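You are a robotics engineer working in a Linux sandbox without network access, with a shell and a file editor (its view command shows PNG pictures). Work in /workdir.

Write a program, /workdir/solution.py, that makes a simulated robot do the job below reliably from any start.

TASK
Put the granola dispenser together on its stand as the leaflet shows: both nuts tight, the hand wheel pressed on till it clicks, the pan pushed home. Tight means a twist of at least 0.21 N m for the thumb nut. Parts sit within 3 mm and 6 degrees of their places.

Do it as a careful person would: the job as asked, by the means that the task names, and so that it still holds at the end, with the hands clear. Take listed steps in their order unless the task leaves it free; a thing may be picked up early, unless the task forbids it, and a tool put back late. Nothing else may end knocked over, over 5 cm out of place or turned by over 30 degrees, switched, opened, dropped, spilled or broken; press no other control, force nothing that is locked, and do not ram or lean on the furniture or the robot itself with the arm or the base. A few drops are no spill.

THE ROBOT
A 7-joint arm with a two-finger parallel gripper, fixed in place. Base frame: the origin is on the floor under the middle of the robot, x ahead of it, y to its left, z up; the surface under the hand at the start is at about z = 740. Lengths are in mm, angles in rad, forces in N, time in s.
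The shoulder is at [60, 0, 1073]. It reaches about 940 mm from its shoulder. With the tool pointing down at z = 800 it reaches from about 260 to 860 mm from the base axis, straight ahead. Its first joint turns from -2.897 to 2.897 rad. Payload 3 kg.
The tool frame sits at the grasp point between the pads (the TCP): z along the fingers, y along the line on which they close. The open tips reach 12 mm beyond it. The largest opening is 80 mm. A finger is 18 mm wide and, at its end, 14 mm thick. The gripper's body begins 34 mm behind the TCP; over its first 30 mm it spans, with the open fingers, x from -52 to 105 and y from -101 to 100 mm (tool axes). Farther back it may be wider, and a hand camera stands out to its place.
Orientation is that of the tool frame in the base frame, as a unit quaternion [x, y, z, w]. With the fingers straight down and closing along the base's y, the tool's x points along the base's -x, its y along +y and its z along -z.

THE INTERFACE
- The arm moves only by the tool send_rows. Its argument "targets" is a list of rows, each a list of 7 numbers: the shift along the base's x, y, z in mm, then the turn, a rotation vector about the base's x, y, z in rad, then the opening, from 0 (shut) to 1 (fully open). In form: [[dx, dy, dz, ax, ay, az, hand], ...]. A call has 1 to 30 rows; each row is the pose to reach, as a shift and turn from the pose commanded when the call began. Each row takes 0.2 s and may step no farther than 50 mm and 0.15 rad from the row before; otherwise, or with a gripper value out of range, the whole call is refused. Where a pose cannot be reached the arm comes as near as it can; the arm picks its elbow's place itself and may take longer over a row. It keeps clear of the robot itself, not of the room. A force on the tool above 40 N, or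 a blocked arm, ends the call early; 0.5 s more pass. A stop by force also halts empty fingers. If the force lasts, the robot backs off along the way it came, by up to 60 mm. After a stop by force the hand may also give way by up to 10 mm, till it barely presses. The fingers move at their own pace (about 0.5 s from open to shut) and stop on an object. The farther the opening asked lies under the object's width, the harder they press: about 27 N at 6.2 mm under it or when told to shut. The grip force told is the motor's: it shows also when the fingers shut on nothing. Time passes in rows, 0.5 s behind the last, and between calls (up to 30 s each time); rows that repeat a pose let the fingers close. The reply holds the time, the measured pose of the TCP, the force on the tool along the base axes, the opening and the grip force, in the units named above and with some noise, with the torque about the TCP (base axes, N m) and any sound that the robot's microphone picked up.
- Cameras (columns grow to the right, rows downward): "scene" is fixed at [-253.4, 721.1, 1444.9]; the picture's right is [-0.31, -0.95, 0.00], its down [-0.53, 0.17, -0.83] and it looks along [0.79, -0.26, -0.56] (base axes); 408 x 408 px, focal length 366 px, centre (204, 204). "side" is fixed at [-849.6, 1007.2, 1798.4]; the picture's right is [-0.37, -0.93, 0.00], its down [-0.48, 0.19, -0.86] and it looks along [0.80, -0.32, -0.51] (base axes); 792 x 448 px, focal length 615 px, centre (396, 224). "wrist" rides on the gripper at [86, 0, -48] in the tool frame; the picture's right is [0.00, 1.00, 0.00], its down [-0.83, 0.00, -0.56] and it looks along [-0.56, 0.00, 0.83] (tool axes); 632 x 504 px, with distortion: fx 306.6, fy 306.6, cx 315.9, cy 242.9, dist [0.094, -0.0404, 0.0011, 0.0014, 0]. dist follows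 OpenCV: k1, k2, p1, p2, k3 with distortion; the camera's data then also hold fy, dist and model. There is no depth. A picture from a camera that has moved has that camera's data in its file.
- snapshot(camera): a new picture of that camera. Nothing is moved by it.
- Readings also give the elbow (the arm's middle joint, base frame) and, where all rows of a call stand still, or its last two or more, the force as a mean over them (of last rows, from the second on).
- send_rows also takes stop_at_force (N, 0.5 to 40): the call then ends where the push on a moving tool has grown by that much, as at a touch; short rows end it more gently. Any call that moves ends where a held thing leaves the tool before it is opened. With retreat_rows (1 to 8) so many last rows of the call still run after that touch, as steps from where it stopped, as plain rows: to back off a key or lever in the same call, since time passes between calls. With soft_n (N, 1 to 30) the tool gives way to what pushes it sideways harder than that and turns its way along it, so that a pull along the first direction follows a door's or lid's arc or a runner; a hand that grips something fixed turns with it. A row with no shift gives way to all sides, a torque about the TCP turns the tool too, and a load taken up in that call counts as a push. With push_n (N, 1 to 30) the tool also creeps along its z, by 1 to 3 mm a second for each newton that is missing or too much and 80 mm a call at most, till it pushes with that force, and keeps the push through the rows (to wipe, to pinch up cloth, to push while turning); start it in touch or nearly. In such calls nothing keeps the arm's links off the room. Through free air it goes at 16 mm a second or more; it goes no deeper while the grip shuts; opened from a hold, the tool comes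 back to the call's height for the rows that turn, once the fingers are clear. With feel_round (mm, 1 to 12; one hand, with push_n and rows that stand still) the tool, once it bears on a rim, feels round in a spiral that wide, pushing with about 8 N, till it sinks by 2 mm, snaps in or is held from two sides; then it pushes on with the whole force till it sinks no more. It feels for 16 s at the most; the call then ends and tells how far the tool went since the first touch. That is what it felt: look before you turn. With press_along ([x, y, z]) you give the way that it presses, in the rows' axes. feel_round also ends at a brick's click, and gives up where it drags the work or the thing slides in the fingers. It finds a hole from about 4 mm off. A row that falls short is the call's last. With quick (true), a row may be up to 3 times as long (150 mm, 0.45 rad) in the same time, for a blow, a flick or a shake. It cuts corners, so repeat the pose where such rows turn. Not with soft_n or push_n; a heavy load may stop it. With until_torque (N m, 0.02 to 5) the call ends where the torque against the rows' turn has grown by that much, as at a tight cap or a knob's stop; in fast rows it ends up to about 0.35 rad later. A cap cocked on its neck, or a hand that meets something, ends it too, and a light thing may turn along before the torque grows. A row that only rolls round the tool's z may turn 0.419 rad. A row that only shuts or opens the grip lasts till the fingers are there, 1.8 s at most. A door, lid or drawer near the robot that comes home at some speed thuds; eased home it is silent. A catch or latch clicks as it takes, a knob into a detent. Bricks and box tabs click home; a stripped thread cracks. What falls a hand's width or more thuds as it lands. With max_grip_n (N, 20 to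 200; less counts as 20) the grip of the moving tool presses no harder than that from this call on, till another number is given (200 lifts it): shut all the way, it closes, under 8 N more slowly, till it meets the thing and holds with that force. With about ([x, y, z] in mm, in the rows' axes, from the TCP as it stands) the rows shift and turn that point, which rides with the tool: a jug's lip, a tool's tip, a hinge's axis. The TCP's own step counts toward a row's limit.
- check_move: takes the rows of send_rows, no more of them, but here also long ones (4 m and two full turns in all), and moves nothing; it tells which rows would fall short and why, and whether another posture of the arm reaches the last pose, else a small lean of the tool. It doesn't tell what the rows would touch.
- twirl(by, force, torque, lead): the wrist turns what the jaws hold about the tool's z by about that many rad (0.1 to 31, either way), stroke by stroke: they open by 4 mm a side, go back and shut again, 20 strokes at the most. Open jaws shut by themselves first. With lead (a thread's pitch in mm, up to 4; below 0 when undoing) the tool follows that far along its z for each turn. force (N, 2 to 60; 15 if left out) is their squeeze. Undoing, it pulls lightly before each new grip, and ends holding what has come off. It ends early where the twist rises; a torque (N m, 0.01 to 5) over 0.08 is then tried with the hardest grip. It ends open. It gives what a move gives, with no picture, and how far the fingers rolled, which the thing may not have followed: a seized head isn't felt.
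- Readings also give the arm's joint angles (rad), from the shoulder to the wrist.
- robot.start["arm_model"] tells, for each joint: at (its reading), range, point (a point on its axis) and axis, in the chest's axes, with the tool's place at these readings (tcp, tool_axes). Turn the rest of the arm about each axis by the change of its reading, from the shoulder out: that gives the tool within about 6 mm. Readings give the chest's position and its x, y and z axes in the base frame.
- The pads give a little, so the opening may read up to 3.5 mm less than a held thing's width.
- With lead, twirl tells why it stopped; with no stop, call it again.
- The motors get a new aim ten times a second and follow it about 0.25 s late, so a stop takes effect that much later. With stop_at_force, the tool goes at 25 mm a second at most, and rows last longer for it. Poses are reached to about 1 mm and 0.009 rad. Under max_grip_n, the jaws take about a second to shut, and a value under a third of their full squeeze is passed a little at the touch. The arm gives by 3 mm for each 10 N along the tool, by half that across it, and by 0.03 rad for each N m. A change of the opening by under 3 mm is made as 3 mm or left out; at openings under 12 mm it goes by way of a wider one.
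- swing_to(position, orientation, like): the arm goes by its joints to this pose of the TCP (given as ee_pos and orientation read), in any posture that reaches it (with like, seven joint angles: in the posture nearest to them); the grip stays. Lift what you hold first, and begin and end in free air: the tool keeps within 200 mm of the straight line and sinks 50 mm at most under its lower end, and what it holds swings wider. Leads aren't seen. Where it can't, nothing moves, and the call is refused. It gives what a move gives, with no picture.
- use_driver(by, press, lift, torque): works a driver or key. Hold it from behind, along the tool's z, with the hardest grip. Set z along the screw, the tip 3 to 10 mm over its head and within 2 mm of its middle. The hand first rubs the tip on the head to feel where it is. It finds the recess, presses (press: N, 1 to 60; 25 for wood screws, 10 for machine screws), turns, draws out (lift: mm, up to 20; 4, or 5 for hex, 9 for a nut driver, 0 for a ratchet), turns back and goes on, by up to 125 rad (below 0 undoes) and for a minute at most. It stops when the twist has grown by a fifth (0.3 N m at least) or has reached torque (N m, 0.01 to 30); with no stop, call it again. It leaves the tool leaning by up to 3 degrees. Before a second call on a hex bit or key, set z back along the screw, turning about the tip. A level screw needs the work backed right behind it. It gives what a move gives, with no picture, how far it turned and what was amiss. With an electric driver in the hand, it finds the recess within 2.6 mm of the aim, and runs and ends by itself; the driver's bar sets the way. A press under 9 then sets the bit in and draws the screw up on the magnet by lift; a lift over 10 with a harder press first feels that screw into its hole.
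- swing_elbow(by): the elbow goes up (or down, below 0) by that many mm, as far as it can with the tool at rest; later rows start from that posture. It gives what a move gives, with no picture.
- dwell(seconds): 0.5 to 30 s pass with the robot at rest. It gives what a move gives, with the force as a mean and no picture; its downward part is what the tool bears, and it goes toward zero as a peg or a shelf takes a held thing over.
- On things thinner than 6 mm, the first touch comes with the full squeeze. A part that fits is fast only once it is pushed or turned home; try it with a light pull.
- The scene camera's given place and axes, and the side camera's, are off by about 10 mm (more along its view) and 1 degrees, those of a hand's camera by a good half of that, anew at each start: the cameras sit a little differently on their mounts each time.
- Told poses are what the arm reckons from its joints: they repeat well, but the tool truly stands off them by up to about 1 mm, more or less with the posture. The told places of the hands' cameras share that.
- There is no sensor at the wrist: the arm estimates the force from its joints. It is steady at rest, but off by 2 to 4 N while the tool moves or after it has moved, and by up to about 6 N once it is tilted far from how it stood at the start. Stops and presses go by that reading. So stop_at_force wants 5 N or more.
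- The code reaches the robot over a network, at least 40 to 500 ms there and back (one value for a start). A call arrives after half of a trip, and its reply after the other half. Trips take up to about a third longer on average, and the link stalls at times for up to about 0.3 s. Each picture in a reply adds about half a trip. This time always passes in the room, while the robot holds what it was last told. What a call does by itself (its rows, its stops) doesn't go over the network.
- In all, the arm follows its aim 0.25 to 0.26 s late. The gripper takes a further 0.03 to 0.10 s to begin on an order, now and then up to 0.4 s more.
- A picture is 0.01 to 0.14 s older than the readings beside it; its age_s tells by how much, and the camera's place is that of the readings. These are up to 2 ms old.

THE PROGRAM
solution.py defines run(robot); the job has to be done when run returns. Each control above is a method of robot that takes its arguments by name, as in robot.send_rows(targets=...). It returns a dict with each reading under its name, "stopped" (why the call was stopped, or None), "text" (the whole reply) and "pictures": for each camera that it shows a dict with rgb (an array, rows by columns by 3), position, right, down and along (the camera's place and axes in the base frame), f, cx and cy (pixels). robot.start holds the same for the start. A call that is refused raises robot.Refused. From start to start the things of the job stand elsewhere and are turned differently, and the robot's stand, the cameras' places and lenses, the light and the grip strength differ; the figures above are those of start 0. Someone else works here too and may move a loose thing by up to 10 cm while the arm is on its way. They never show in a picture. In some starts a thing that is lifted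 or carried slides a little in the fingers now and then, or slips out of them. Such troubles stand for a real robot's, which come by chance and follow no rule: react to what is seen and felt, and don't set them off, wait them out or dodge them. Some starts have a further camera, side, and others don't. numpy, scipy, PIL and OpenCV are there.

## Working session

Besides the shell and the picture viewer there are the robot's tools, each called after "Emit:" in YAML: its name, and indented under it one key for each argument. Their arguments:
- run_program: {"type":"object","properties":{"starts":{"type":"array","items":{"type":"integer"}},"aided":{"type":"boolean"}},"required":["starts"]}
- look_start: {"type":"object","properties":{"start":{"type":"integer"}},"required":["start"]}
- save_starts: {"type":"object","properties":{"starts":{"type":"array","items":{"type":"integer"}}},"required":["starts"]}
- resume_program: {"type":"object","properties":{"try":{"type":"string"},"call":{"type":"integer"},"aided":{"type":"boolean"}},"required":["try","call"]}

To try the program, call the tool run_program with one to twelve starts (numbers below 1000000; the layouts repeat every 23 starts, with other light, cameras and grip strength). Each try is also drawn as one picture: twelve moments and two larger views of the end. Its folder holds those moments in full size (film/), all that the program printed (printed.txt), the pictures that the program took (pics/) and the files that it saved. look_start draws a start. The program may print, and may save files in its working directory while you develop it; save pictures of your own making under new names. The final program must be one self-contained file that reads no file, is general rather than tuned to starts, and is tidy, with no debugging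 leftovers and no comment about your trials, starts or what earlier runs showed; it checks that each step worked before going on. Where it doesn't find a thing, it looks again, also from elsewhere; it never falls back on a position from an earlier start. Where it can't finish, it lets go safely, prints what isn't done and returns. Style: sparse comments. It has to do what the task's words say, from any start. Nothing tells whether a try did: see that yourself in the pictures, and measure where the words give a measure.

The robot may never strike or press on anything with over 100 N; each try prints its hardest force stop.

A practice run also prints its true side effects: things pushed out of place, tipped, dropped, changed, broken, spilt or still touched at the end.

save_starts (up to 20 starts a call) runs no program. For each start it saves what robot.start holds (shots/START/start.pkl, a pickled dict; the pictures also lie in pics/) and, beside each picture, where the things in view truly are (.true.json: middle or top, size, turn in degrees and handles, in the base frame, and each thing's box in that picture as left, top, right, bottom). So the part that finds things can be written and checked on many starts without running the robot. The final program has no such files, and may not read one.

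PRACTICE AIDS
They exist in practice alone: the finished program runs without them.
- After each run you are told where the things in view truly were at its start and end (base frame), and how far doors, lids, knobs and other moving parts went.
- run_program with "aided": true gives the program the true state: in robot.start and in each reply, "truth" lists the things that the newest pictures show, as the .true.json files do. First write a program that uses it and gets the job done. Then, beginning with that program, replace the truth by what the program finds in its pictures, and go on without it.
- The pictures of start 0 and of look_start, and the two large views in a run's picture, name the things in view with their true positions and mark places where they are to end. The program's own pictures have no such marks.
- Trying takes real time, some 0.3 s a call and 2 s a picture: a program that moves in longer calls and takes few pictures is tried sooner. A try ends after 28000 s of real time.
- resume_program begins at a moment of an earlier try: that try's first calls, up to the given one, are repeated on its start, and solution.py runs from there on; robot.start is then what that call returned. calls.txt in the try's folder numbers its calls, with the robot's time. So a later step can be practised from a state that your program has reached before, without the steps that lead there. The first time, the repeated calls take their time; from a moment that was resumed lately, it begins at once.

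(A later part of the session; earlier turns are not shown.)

View /workdir/tmp/a.png

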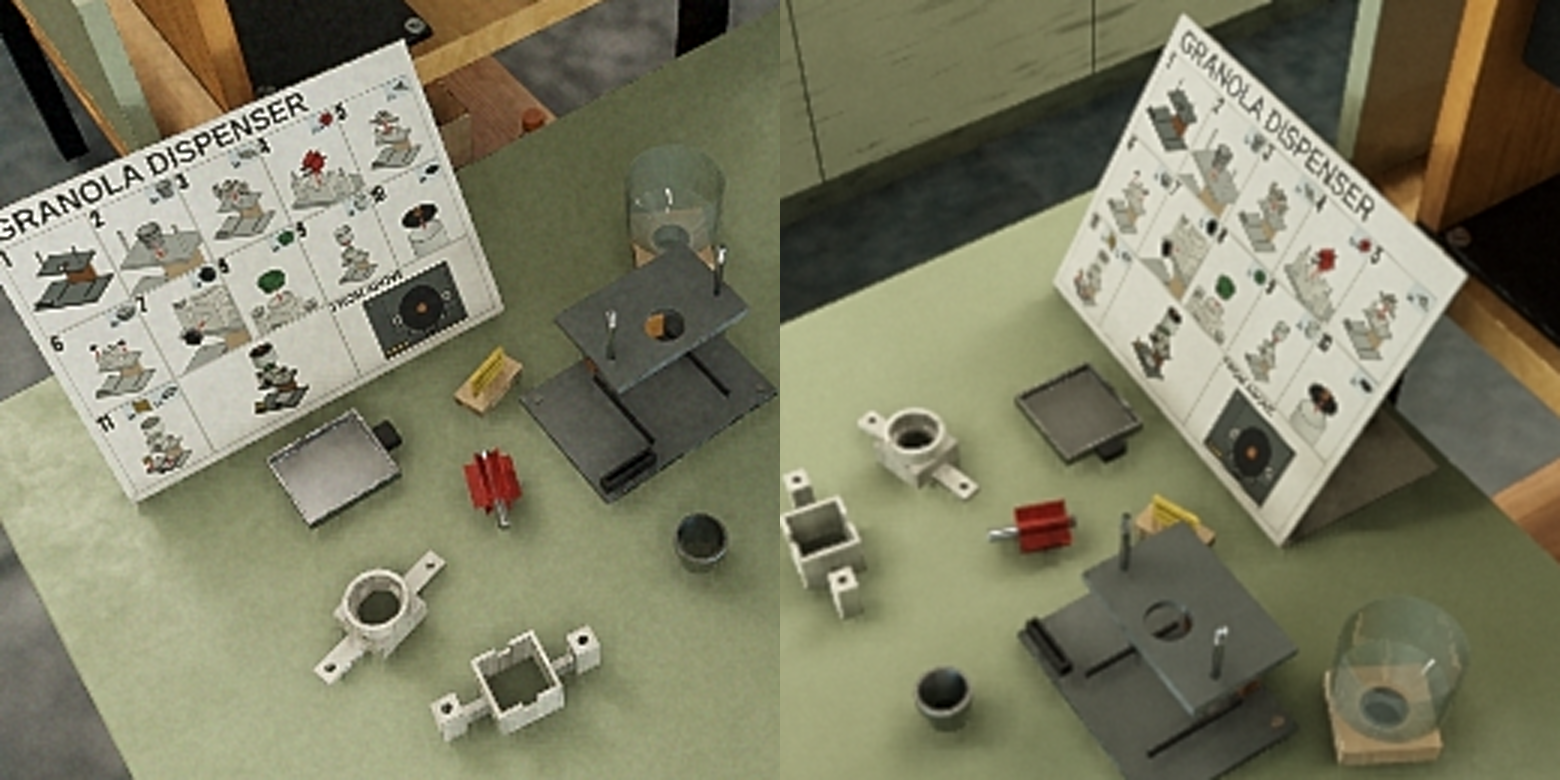

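```bash
cd /workdir; cat > tmp/tri.py <<'E'
import pickle,numpy as np
d=pickle.load(open('shots/1/start.pkl','rb'))
def ray(p,u,v):
    r=p['along']+p['right']*(u-p['cx'])/p['f']+p['down']*(v-p['cy'])/p['f']
    return p['position'],r/np.linalg.norm(r)
def tri(rs):
    A=np.zeros((3,3));b=np.zeros(3)
    for o,r in rs:
        M=np.eye(3)-np.outer(r,r);A+=M;b+=M@o
    return np.linalg.solve(A,b)
S,T=d['pictures']['scene'],d['pictures']['side']
for n,a,b in (('tr',(405,40),(1468,275)),('br',(503,310),(1283,543)),('bl',(138,500),(1053,285)),('stud1',(612,313),(1127,515)),('stud2',(722,250),(1222,630)),('hole',(665,326),(1167,620)),('c1',(610,500),(1020,635)),('s1',(556,320),(1083,573)),('s2',(620,388),(1083,573))):
    print(n,tri([ray(S,a[0]/3,a[1]/3+80),ray(T,(b[0]-780)/3+290,b[1]/3)]).round())
E
python3 tmp/tri.py
```

```text
tr [ 831.  669. 1019.]
br [724. 574. 762.]
bl [444. 866. 767.]
stud1 [600. 439. 935.]
stud2 [690. 350. 932.]
hole [644. 394. 868.]
c1 [511. 427. 760.]
s1 [586. 458. 890.]
s2 [568. 427. 867.]
```

```bash
cd /workdir; cat > tmp/lib0.py <<'E'
import numpy as np, cv2, pickle
from scipy.spatial.transform import Rotation as Rot

def unit(v):
    v=np.asarray(v,float); return v/np.linalg.norm(v)
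CAM_P=np.array([86.,0,-48])
CAM_A=unit([-0.5613,0,0.8276]); CAM_R=np.array([0,1.,0]); CAM_D=np.cross(CAM_A,CAM_R)
def down(yaw,tilt=0.):
    # yaw: heading in which the camera looks; tilt: fingers lean that way
    return (Rot.from_euler('z',yaw)*Rot.from_euler('y',-tilt)*Rot.from_quat([0,1,0,0]))
class Arm:
    def __init__(s,robot):
        s.r=robot; s.last=robot.start; s.sync(); s.hand=robot.start['opening']/80; s.n=0
    def sync(s):
        s.p=np.array(s.last['ee_pos']); s.R=Rot.from_quat(s.last['orientation'])
    def go(s,p=None,R=None,hand=None,step=40,astep=0.14,hold=0,**kw):
        p=s.p if p is None else np.asarray(p,float); R=s.R if R is None else R
        if hand is not None: s.hand=hand
        while True:
            d=p-s.p; a=(R*s.R.inv()).as_rotvec()
            n=max(1,int(np.ceil(max(np.linalg.norm(d)/step,np.linalg.norm(a)/astep))))
            m=min(n,30-hold)
            rows=[[*(d*k/n),*(a*k/n),s.hand] for k in range(1,m+1)]
            if m==n: rows+=[rows[-1]]*hold
            s.last=s.r.send_rows(targets=[[float(x) for x in r] for r in rows],**kw)
            if s.last['stopped']:
                print('STOP',s.last['text']); s.sync(); return False
            s.p=s.p+d*m/n; s.R=Rot.from_rotvec(a*m/n)*s.R
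            if m==n: return True
    def look(s,target,yaw,tilt,dist,**kw):
        R=down(yaw,tilt)
        c=np.asarray(target,float)-R.apply(CAM_A)*dist
        return s.go(c-R.apply(CAM_P),R,**kw)
    def snap(s,name=None):
        r=s.r.snapshot(camera='wrist'); p=r['pictures']['wrist']
        if name:
            pickle.dump({'pic':p,'pos':r.get('ee_pos',s.last['ee_pos']),'q':r.get('orientation',s.last['orientation']),'truth':r.get('truth')},open(name+'.pkl','wb'))
        return p
E
cat tmp/lib0.py > solution.py; cat >> solution.py <<'E'
def run(robot):
    a=Arm(robot)
    print(robot.start.keys()); print(robot.start.get('truth'))
    a.go([450,400,1100],down(0.77,0.2))
    print(a.last['text'],a.last.keys(),a.last['pictures'].keys())
    br,bl,up=np.array([724,574,762.]),np.array([444,866,767.]),np.array([107,95,257.])
    a.look((br+bl)/2+up/2,0.77,0.46,300,hold=2)
    print(a.last['text'])
    r=robot.snapshot(camera='wrist'); print(r['text'],r.keys())
    k=0
    for v,us in ((0.68,(0.1,0.3,0.5,0.7,0.9)),(0.42,(0.9,0.7,0.5,0.3,0.1)),(0.15,(0.1,0.4,0.8))):
        for u in us:
            a.look(bl+(br-bl)*u+up*v,0.77,0.46 if v>0.2 else 0.3,150 if v>0.2 else 165,hold=2)
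            print(k,a.last['ee_pos'],a.p.round(1),a.last['joint angles'])
            a.snap(f'leaf{k}');k+=1
    a.go(a.p+[-50,-50,150])
E
```

```text
(no output)
```

Emit:
run_program:
  starts: [1]
  aided: true

```text
start 1: the program ran to its end; ended at 37 s after 30 calls; force stops 0; side effects: none; picture: runs/004_start1/film.png
truly, at the start (base frame, mm): steel spout middle [459.0, 342.0, 760.0], turned -49.0 degrees; wheel housing middle [305.0, 485.0, 762.0], turned -54.0 degrees; housing cover middle [356.0, 621.0, 760.0], turned -30.0 degrees; paddle wheel middle [490.0, 542.0, 761.0], turned -65.0 degrees; sealing collar middle [625.0, 163.0, 751.0], turned -60.0 degrees; clear hopper middle [830.0, 411.0, 799.0], turned -75.0 degrees; hopper lid middle [923.0, 214.0, 756.0], turned -76.0 degrees; spill pan middle [507.0, 698.0, 748.0], turned 45.0 degrees; granola name tag middle [620.0, 575.0, 764.0], turned -26.0 degrees; thumb nut middle [725.0, 45.0, 747.0], turned -54.0 degrees; thumb nut middle [808.0, 121.0, 747.0], turned -21.0 degrees; black hand wheel middle [671.0, 100.0, 753.0], turned -68.0 degrees
truly, at the end (base frame, mm): steel spout middle [459.0, 342.0, 760.0], turned -49.0 degrees; wheel housing middle [305.0, 485.0, 762.0], turned -54.0 degrees; housing cover middle [356.0, 621.0, 760.0], turned -30.0 degrees; paddle wheel middle [490.0, 542.0, 761.0], turned -65.0 degrees; sealing collar middle [625.0, 163.0, 751.0], turned -60.0 degrees; clear hopper middle [830.0, 411.0, 799.0], turned -75.0 degrees; hopper lid middle [923.0, 214.0, 756.0], turned -76.0 degrees; spill pan middle [507.0, 698.0, 748.0], turned 45.0 degrees; granola name tag middle [620.0, 575.0, 764.0], turned -26.0 degrees; thumb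 nut middle [725.0, 45.0, 747.0], turned -54.0 degrees; thumb nut middle [808.0, 121.0, 747.0], turned -21.0 degrees; black hand wheel middle [671.0, 100.0, 753.0], turned -68.0 degrees; card block middle [620.0, 575.0, 747.0], turned -26.0 degrees; draining block middle [830.0, 411.0, 751.0], turned -75.0 degrees; granola dispenser leaflet middle [647.0, 798.0, 873.0], turned -47.0 degrees
truly, parts that move: corn flakes knob turns from 0 (shut) to 360 (open) degrees: 0 at the start, 0 to 0 on the way, 0 at the end
[740.0, 766.0]}]
time: 3.5
ee_pos: [449.1, 400.4, 1099.7]
orientation: [-0.374, 0.922, 0.036, 0.094]
contact_force: [0.5, 1.1, -0.3]
wrist_torque: [0.05, 0.0, 0.07]
opening: 80.0
finger_force: 0.0
joint angles: [0.258, -0.105, 0.531, 2.155, 0.059, 0.874, -0.012]
elbow: [85.9, 50.1, 1395.2]
joints allow a turn about the tool's z of: [2.094, -3.665]
chest position: [-0.1, 0.0, 1073.0]
chest axes: [[1.0, 0.0, 0.0001], [0.0, 1.0, 0.0], [-0.0001, 0.0, 1.0]] dict_keys(['stopped', 'text', 'time', 'ee_pos', 'orientation', 'contact_force', 'wrist_torque', 'opening', 'finger_force', 'joint angles', 'elbow', "joints allow a turn about the tool's z of", 'chest position', 'chest axes', 'truth', 'pictures']) dict_keys([])
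time: 6.1
ee_pos: [520.8, 654.4, 1035.7]
orientation: [-0.364, 0.903, 0.084, 0.211]
contact_force: [2.0, 0.8, 0.6]
mean force: [2.22, 0.79, 0.42]
wrist_torque: [0.19, 0.14, 0.04]
opening: 80.0
finger_force: 0.0
joint angles: [0.641, 0.67, 0.436, 1.393, -0.525, 0.723, 0.49]
elbow: [243.9, 180.1, 1274.1]
joints allow a turn about the tool's z of: [2.269, -4.363]
chest position: [-0.0, 0.0, 1073.0]
chest axes: [[1.0, 0.0, 0.0], [0.0, 1.0, 0.0], [0.0, 0.0, 1.0]]
taken dict_keys(['stopped', 'text', 'taken', 'truth', 'pictures'])
0 [520.4, 750.3, 1024.4] [ 521.7  879.  1010.3] [0.946, 1.175, 0.335, 0.494, -0.478, 1.066, 0.384]
1 [576.9, 691.8, 1024.0] [ 577.7  820.6 1009.3] [0.764, 0.953, 0.339, 0.909, -0.442, 0.876, 0.346]
2 [632.9, 633.1, 1023.0] [ 633.7  762.2 1008.3] [0.632, 0.892, 0.358, 1.031, -0.405, 0.813, 0.244]
3 [688.5, 575.0, 1021.5] [ 689.7  703.8 1007.3] [0.515, 0.883, 0.377, 1.058, -0.363, 0.792, 0.122]
4 [744.8, 516.2, 1020.7] [ 745.7  645.4 1006.3] [0.415, 0.922, 0.393, 0.997, -0.321, 0.815, -0.01]
5 [717.2, 491.4, 954.4] [717.8 620.7 939.5] [0.356, 0.827, 0.377, 1.34, -0.34, 0.571, 0.033]
6 [661.1, 550.3, 955.3] [661.8 679.1 940.5] [0.482, 0.798, 0.339, 1.379, -0.379, 0.557, 0.176]
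7 [604.7, 608.4, 956.3] [605.8 737.5 941.5] [0.616, 0.796, 0.3, 1.363, -0.414, 0.572, 0.312]
8 [548.9, 666.9, 957.0] [549.8 795.9 942.5] [0.754, 0.833, 0.267, 1.286, -0.445, 0.62, 0.431]
9 [492.9, 725.0, 958.0] [493.8 854.3 943.5] [0.892, 0.908, 0.243, 1.138, -0.464, 0.703, 0.527]
10 [463.5, 699.5, 902.6] [464.7 828.4 887.7] [0.871, 0.902, 0.274, 1.239, -0.419, 0.763, 0.511]
11 [548.2, 611.8, 900.7] [548.7 740.8 886.2] [0.677, 0.812, 0.29, 1.419, -0.382, 0.663, 0.351]
12 [659.6, 495.2, 898.8] [660.7 624.  884.2] [0.412, 0.808, 0.347, 1.454, -0.347, 0.637, 0.105]
```

```bash
cd /workdir; ls runs/004_start1 runs/004_start1/*; cat runs/004_start1/calls.txt | head -20; python3 -c "
import cv2,glob,numpy as np
fs=sorted(glob.glob('runs/004_start1/pics/*wrist.png'));print(fs)
ims=[cv2.rotate(cv2.imread(f),cv2.ROTATE_180) for f in fs[-14:]]
cv2.imwrite('tmp/a.png',np.vstack([np.hstack([ims[0],ims[1],ims[3]]),np.hstack([ims[5],ims[7],ims[9]]),np.hstack(ims[11:14])]))
"
```

```text
runs/004_start1/calls.txt
runs/004_start1/film.png
runs/004_start1/leaf0.pkl
runs/004_start1/leaf1.pkl
runs/004_start1/leaf10.pkl
runs/004_start1/leaf11.pkl
runs/004_start1/leaf12.pkl
runs/004_start1/leaf2.pkl
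runs/004_start1/leaf3.pkl
runs/004_start1/leaf4.pkl
runs/004_start1/leaf5.pkl
runs/004_start1/leaf6.pkl
runs/004_start1/leaf7.pkl
runs/004_start1/leaf8.pkl
runs/004_start1/leaf9.pkl
runs/004_start1/printed.txt
runs/004_start1/solution.py

runs/004_start1:
calls.txt
film
film.png
leaf0.pkl
leaf1.pkl
leaf10.pkl
leaf11.pkl
leaf12.pkl
leaf2.pkl
leaf3.pkl
leaf4.pkl
leaf5.pkl
leaf6.pkl
leaf7.pkl
leaf8.pkl
leaf9.pkl
pics
printed.txt
solution.py

runs/004_start1/film:
00_0s.png
01_6s.png
02_6s.png
03_13s.png
04_13s.png
05_19s.png
06_19s.png
07_25s.png
08_25s.png
09_32s.png
10_32s.png
11_37s.png

runs/004_start1/pics:
000_scene.json
000_scene.png
000_side.json
000_side.png
000_wrist.json
000_wrist.png
004_wrist.json
004_wrist.png
006_wrist.json
006_wrist.png
008_wrist.json
008_wrist.png
011_wrist.json
011_wrist.png
013_wrist.json
013_wrist.png
015_wrist.json
015_wrist.png
018_wrist.json
018_wrist.png
020_wrist.json
020_wrist.png
022_wrist.json
022_wrist.png
025_wrist.json
025_wrist.png
027_wrist.json
027_wrist.png
029_wrist.json
029_wrist.png
032_wrist.json
032_wrist.png
034_wrist.json
034_wrist.png
1 3.5 s send_rows
2 6.1 s send_rows
3 6.3 s snapshot
4 8.4 s send_rows
5 8.7 s snapshot
6 10.7 s send_rows
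7 10.9 s snapshot
8 12.8 s send_rows
9 13.1 s snapshot
10 14.9 s send_rows
11 15.2 s snapshot
12 17.1 s send_rows
13 17.3 s snapshot
14 19.0 s send_rows
15 19.2 s snapshot
16 21.1 s send_rows
17 21.4 s snapshot
18 23.2 s send_rows
19 23.5 s snapshot
20 25.4 s send_rows
['runs/004_start1/pics/000_wrist.png', 'runs/004_start1/pics/004_wrist.png', 'runs/004_start1/pics/006_wrist.png', 'runs/004_start1/pics/008_wrist.png', 'runs/004_start1/pics/011_wrist.png', 'runs/004_start1/pics/013_wrist.png', 'runs/004_start1/pics/015_wrist.png', 'runs/004_start1/pics/018_wrist.png', 'runs/004_start1/pics/020_wrist.png', 'runs/004_start1/pics/022_wrist.png', 'runs/004_start1/pics/025_wrist.png', 'runs/004_start1/pics/027_wrist.png', 'runs/004_start1/pics/029_wrist.png', 'runs/004_start1/pics/032_wrist.png', 'runs/004_start1/pics/034_wrist.png']
```

View /workdir/tmp/a.png

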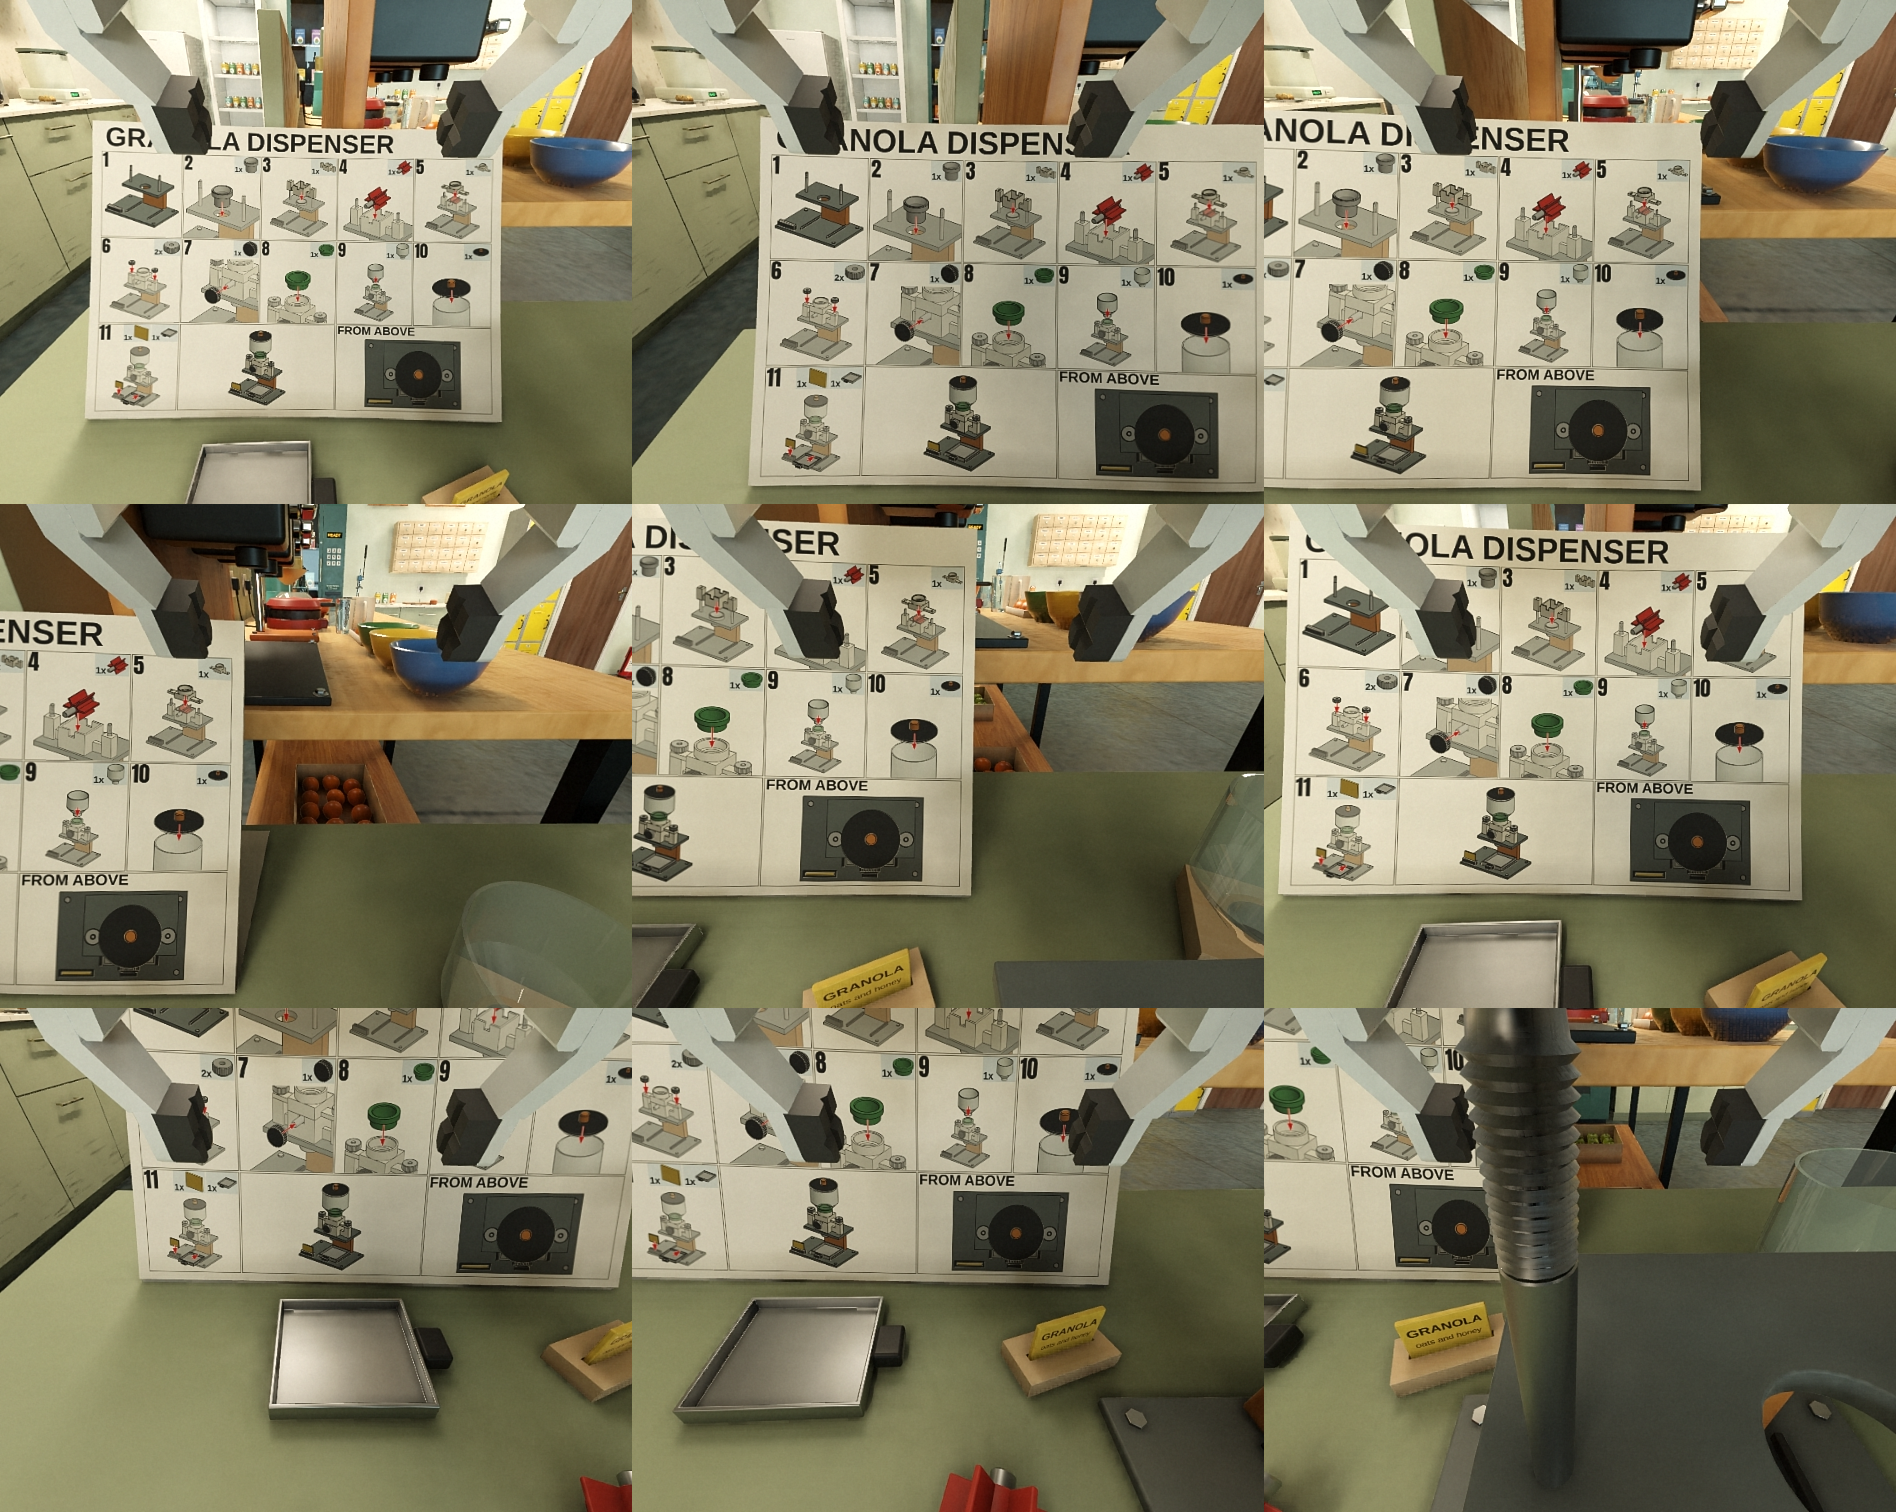

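```bash
cd /workdir; python3 - <<'E'
s=open('tmp/lib0.py').read()
s=s.replace("""            if m==n: return True
""","""            if np.linalg.norm(s.p-s.last['ee_pos'])>6:
                print('SHORT',s.p.round(1),s.last['text']); s.sync(); return False
            if m==n: return True
""")
open('tmp/lib0.py','w').write(s)
E
cat tmp/lib0.py > solution.py; cat >> solution.py <<'E'
def run(robot):
    a=Arm(robot)
    a.go([450,400,1100],down(0.77,0.2))
    br,bl,up=np.array([724,574,762.]),np.array([444,866,767.]),np.array([107,95,257.])
    a.look((br+bl)/2+up/2,0.77,0.46,300,hold=2)
    k=0
    for v,us in ((0.72,(0.35,0.7)),(0.48,(0.7,0.3)),(0.25,(0.15,0.45,0.75))):
        for u in us:
            a.look(bl+(br-bl)*u+up*v,0.77,0.46,155,hold=2)
            a.snap(f'leaf{k}');k+=1
    a.go(a.p+[0,0,200])
    T=[('stand',(635,385,830),230),('housing',(305,485,762),170),('cover',(356,621,760),170),('paddle',(490,542,761),150),('pan',(507,698,748),170),('tag',(620,575,764),150),('spout',(459,342,760),150),('collar',(625,163,751),150),('knob',(671,100,753),140),('nut',(725,45,747),140),('lid',(923,214,756),190),('hopper',(830,411,799),220)]
    for n,c,d in T:
        h=np.arctan2(c[1],c[0])
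        a.go([a.p[0],a.p[1],max(a.p[2],1000)])
        for j,(y,t) in enumerate(((-0.9,0),(0,-0.3),(0.9,0))):
            R=down(h+y,t); p=np.array(c)-R.apply(CAM_A)*d-R.apply(CAM_P)
            if n in('tag','paddle','hopper','lid','stand','spout'): 
                if n in ('tag',): p=np.array(c)-R.apply(CAM_A)*(d+110)-R.apply(CAM_P)
                if n in ('paddle','spout'): p=np.array(c)-R.apply(CAM_A)*(d+30)-R.apply(CAM_P)
                a.go([a.p[0],a.p[1],max(a.p[2],1000)])
                a.go([p[0],p[1],max(p[2],1000)],R)
            elif j==0: a.go([p[0],p[1],max(p[2],1000)],R)
            a.go(p,R,hold=2)
            a.snap(f'{n}{j}')
    a.go([a.p[0],a.p[1],1050])
E
```

```text
(no output)
```

Emit:
run_program:
  starts: [1]
  aided: true

```text
start 1: the program ran to its end; ended at 195 s after 144 calls; force stops 0; side effects: none; picture: runs/005_start1/film.png
truly, at the start (base frame, mm): steel spout middle [459.0, 342.0, 760.0], turned -49.0 degrees; wheel housing middle [305.0, 485.0, 762.0], turned -54.0 degrees; housing cover middle [356.0, 621.0, 760.0], turned -30.0 degrees; paddle wheel middle [490.0, 542.0, 761.0], turned -65.0 degrees; sealing collar middle [625.0, 163.0, 751.0], turned -60.0 degrees; clear hopper middle [830.0, 411.0, 799.0], turned -75.0 degrees; hopper lid middle [923.0, 214.0, 756.0], turned -76.0 degrees; spill pan middle [507.0, 698.0, 748.0], turned 45.0 degrees; granola name tag middle [620.0, 575.0, 764.0], turned -26.0 degrees; thumb nut middle [725.0, 45.0, 747.0], turned -54.0 degrees; thumb nut middle [808.0, 121.0, 747.0], turned -21.0 degrees; black hand wheel middle [671.0, 100.0, 753.0], turned -68.0 degrees
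truly, at the end (base frame, mm): steel spout middle [459.0, 342.0, 760.0], turned -49.0 degrees; wheel housing middle [305.0, 485.0, 762.0], turned -54.0 degrees; housing cover middle [356.0, 621.0, 760.0], turned -30.0 degrees; paddle wheel middle [490.0, 542.0, 761.0], turned -65.0 degrees; sealing collar middle [642.0, 224.0, 751.0], turned -60.0 degrees; clear hopper middle [830.0, 411.0, 799.0], turned -75.0 degrees; hopper lid middle [923.0, 214.0, 756.0], turned -76.0 degrees; spill pan middle [507.0, 698.0, 748.0], turned 45.0 degrees; granola name tag middle [620.0, 575.0, 764.0], turned -26.0 degrees; thumb nut middle [725.0, 45.0, 747.0], turned -54.0 degrees; thumb nut middle [808.0, 121.0, 747.0], turned -21.0 degrees; black hand wheel middle [671.0, 100.0, 753.0], turned -68.0 degrees; draining block middle [830.0, 411.0, 751.0], turned -75.0 degrees
truly, parts that move: corn flakes knob turns from 0 (shut) to 360 (open) degrees: 0 at the start, 0 to 0 on the way, 0 at the end
; short by 39.0 mm and 0.122 rad)
joints allow a turn about the tool's z of: [1.745, -4.014]
chest position: [-0.0, 0.0, 1073.0]
chest axes: [[1.0, 0.0, 0.0], [0.0, 1.0, 0.0], [0.0, 0.0, 1.0]]
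SHORT [833.4 412.7 938.2] time: 190.4
ee_pos: [822.3, 224.1, 998.7]
orientation: [0.051, 0.999, -0.003, 0.0]
contact_force: [-0.2, -0.3, -1.4]
wrist_torque: [0.15, -0.04, -0.01]
opening: 80.0
finger_force: 0.0
joint angles: [0.232, 1.131, 0.197, 0.473, -0.182, 1.548, 0.424]
elbow: [368.0, 88.9, 1134.0]
out of reach, approached as far as the arm can: row 1 (row 1: the arm is stretched; short by 31.0 mm and 0.105 rad)
joints allow a turn about the tool's z of: [1.745, -4.014]
chest position: [-0.0, 0.0, 1073.0]
chest axes: [[1.0, 0.0, 0.0], [0.0, 1.0, 0.0], [0.0, 0.0, 1.0]]
SHORT [ 822.1  374.3 1000. ] time: 192.7
ee_pos: [820.6, 230.4, 999.9]
orientation: [0.017, 1.0, -0.002, 0.001]
contact_force: [1.1, 0.1, -0.7]
wrist_torque: [0.07, 0.05, 0.03]
opening: 80.0
finger_force: 0.1
joint angles: [0.237, 1.136, 0.209, 0.463, -0.192, 1.552, 0.365]
elbow: [368.0, 92.0, 1133.1]
out of reach, approached as far as the arm can: row 1 (row 1: the arm is stretched; short by 8.0 mm and 0.07 rad)
joints allow a turn about the tool's z of: [1.745, -4.014]
chest position: [-0.0, 0.0, 1073.0]
chest axes: [[1.0, 0.0, 0.0], [0.0, 1.0, 0.0], [0.0, 0.0, 1.0]]
SHORT [822.1 374.3 933.1] time: 193.9
ee_pos: [818.6, 243.7, 993.1]
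orientation: [-0.051, 0.999, -0.001, 0.003]
contact_force: [0.4, -0.8, -0.6]
wrist_torque: [0.27, -0.09, 0.1]
opening: 80.0
finger_force: 0.0
joint angles: [0.251, 1.141, 0.216, 0.471, -0.199, 1.534, 0.248]
elbow: [366.2, 97.1, 1130.9]
out of reach, approached as far as the arm can: row 2 (row 2: the arm is stretched; short by 17.0 mm and 0.14 rad)
joints allow a turn about the tool's z of: [1.92, -3.84]
chest position: [-0.0, 0.0, 1073.0]
chest axes: [[1.0, 0.0, 0.0], [0.0, 1.0, 0.0], [0.0, 0.0, 1.0]]
SHORT [ 818.6  243.7 1050. ] time: 195.3
ee_pos: [817.6, 243.9, 1002.4]
orientation: [-0.051, 0.999, 0.0, 0.003]
contact_force: [-0.4, 0.1, -0.6]
wrist_torque: [0.11, -0.22, -0.14]
opening: 80.0
finger_force: 0.0
joint angles: [0.26, 1.152, 0.206, 0.426, -0.19, 1.564, 0.243]
elbow: [365.9, 99.1, 1127.9]
out of reach, approached as far as the arm can: row 1 (row 1: the arm is stretched; short by 19.0 mm and 0.0 rad)
joints allow a turn about the tool's z of: [1.92, -3.84]
chest position: [-0.0, 0.0, 1073.0]
chest axes: [[1.0, 0.0, 0.0], [0.0, 1.0, 0.0], [0.0, 0.0, 1.0]]
```

```bash
cd /workdir; cat > tmp/show.py <<'E'
import sys,pickle,cv2,numpy as np
# usage: show.py dir cols scale crop(x0,y0,x1,y1 or -) names...
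d,cols,sc,crop=sys.argv[1],int(sys.argv[2]),float(sys.argv[3]),sys.argv[4]
ims=[]
for n in sys.argv[5:]:
    im=pickle.load(open(f'{d}/{n}.pkl','rb'))['pic']['rgb'][::-1,::-1,::-1]
    if crop!='-':
        x0,y0,x1,y1=map(int,crop.split(',')); im=im[y0:y1,x0:x1]
    im=cv2.resize(im,None,fx=sc,fy=sc,interpolation=cv2.INTER_CUBIC)
    cv2.putText(im,n,(5,20),0,0.6,(0,255,255),1); ims.append(im)
while len(ims)%cols: ims.append(ims[0]*0)
cv2.imwrite('tmp/a.png',np.vstack([np.hstack(ims[i:i+cols]) for i in range(0,len(ims),cols)]))
E
python3 tmp/show.py runs/005_start1 2 1.6 60,140,570,450 leaf0 leaf1 leaf3 leaf2 leaf4 leaf6; grep -A1 SHORT runs/005_start1/printed.txt | grep -v '^--' | head -40
```

```text
SHORT [ 592.8  806.8 1021.8] time: 7.6
ee_pos: [555.0, 727.8, 1028.9]
SHORT [ 690.8  704.6 1020. ] time: 9.2
ee_pos: [558.7, 725.6, 1028.5]
SHORT [665.1 681.8 958.3] time: 11.0
ee_pos: [575.2, 716.8, 1017.1]
SHORT [553.1 798.6 960.3] time: 12.4
ee_pos: [574.0, 718.6, 1014.8]
SHORT [486.5 820.5 902. ] time: 14.0
ee_pos: [568.0, 723.8, 1007.8]
SHORT [570.5 732.9 900.5] time: 15.8
ee_pos: [568.4, 729.5, 924.6]
SHORT [ 654.5  645.3 1099. ] time: 20.3
ee_pos: [652.9, 643.7, 1068.0]
SHORT [ 497.6  697.6 1000. ] time: 87.1
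ee_pos: [495.9, 665.5, 1000.0]
SHORT [497.6 697.6 840.7] time: 88.7
ee_pos: [495.3, 677.9, 925.8]
SHORT [517.8 712.9 839.3] time: 90.0
ee_pos: [495.8, 678.0, 925.0]
SHORT [509.5 688.9 840.7] time: 91.9
ee_pos: [497.9, 678.4, 903.4]
SHORT [ 497.9  678.4 1000. ] time: 93.4
ee_pos: [496.6, 676.6, 946.6]
SHORT [ 496.6  676.6 1000. ] time: 94.5
ee_pos: [495.5, 675.0, 963.7]
SHORT [ 614.2  569.7 1000. ] time: 101.0
ee_pos: [576.7, 578.7, 999.6]
SHORT [614.2 569.7 941.4] time: 101.9
ee_pos: [576.7, 577.4, 997.7]
SHORT [ 906.8  226.9 1000. ] time: 175.1
ee_pos: [838.7, 160.2, 998.6]
SHORT [906.8 226.9 865.2] time: 176.1
ee_pos: [839.3, 160.7, 997.1]
SHORT [ 935.2  216.8 1000. ] time: 178.3
ee_pos: [838.3, 160.3, 999.7]
SHORT [935.2 216.8 866.5] time: 179.3
ee_pos: [838.5, 160.3, 998.3]
SHORT [ 914.1  195.3 1000. ] time: 181.6
ee_pos: [838.3, 160.4, 999.8]
```

View /workdir/tmp/a.png

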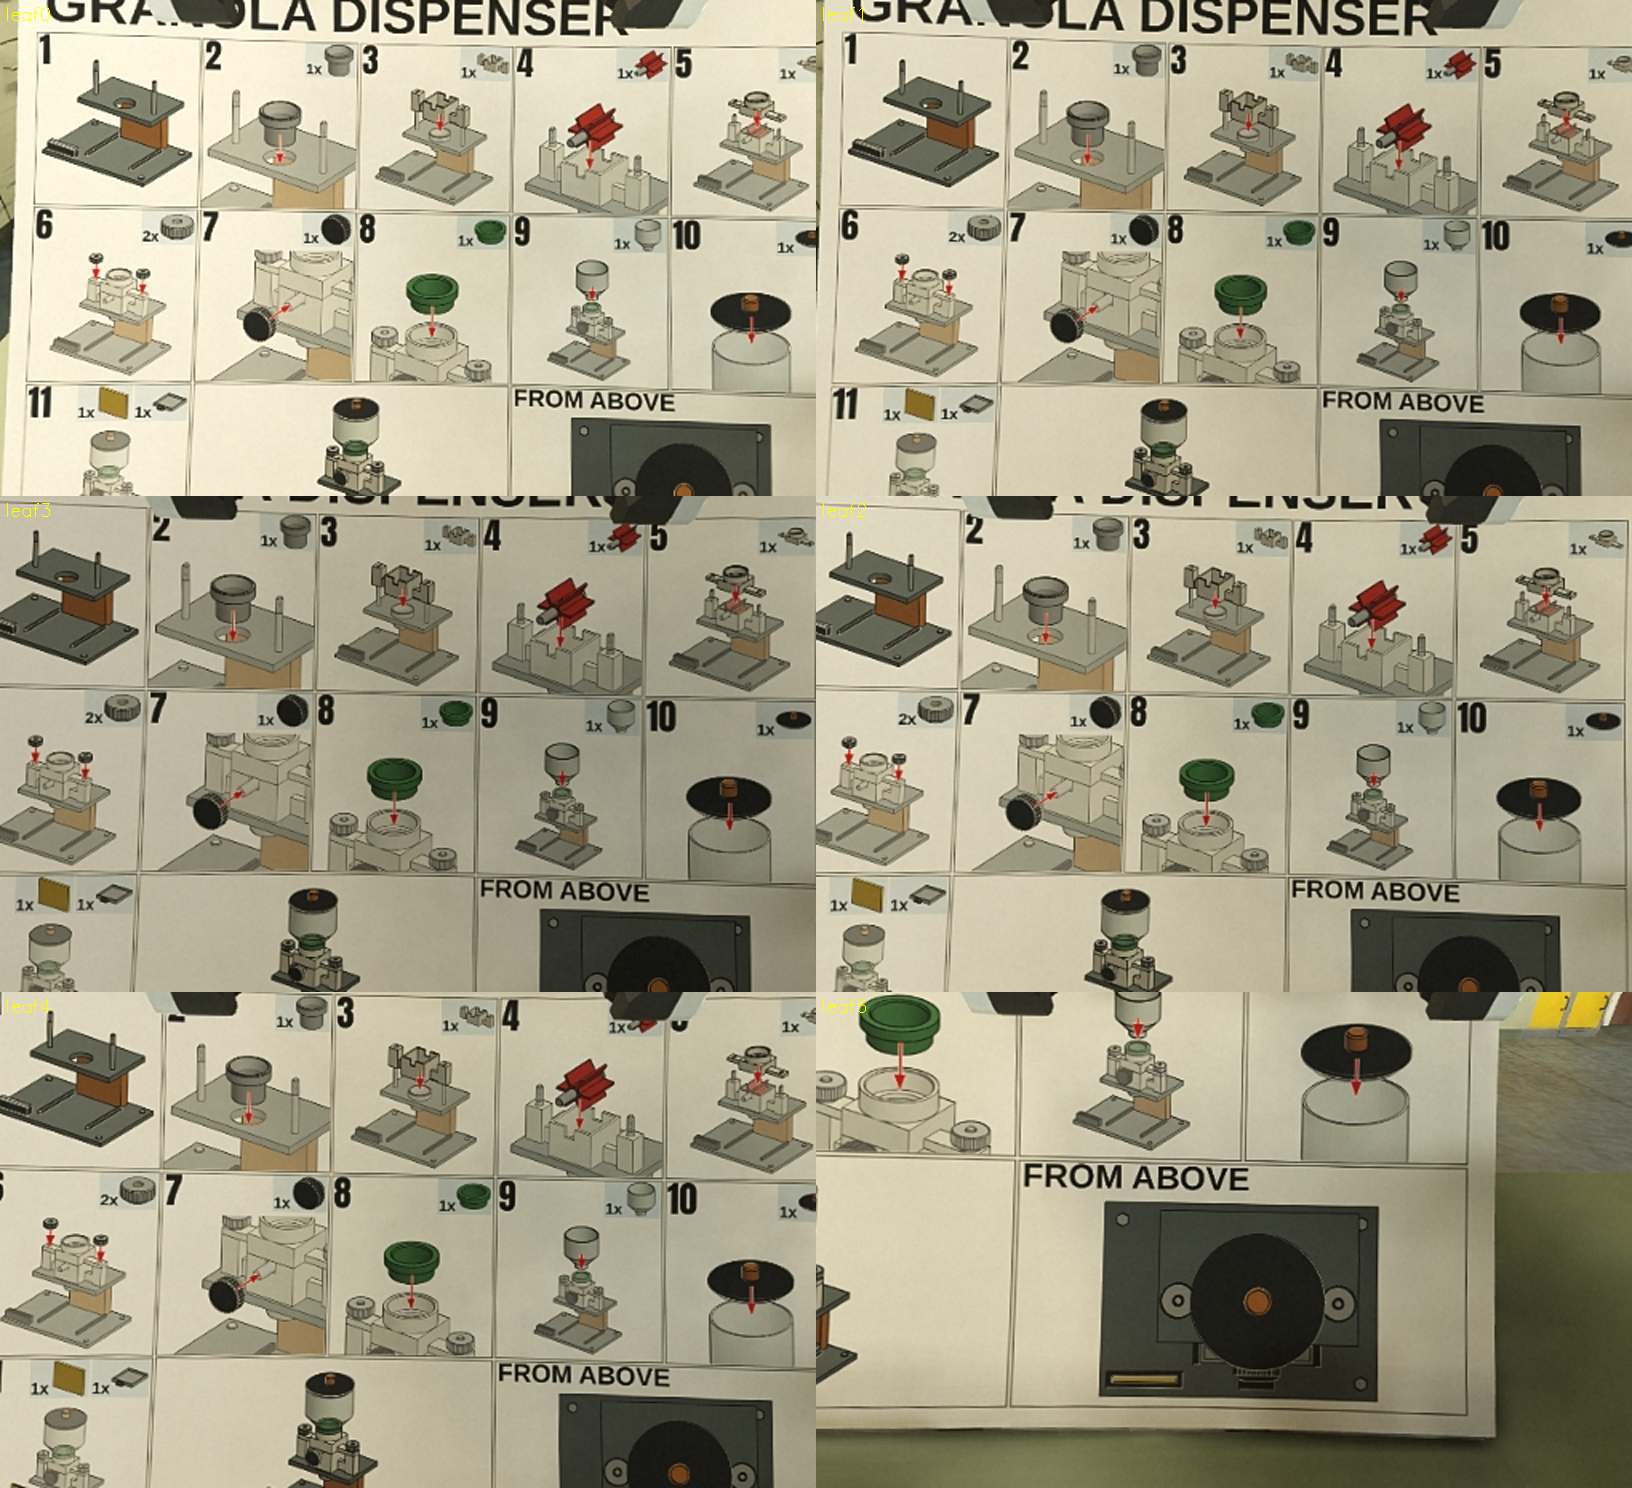

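```bash
cd /workdir; python3 tmp/show.py runs/005_start1 3 1.4 90,90,540,430 stand0 stand1 stand2 housing0 housing1 housing2 cover0 cover1 cover2; cp tmp/a.png tmp/b.png;  python3 tmp/show.py runs/005_start1 6 1.6 216,150,416,350 paddle0 paddle1 paddle2 spout0 spout1 spout2 collar0 collar1 collar2 knob0 knob1 knob2 nut0 nut1 nut2 tag0 tag1 tag2
```

```text
(no output)
```

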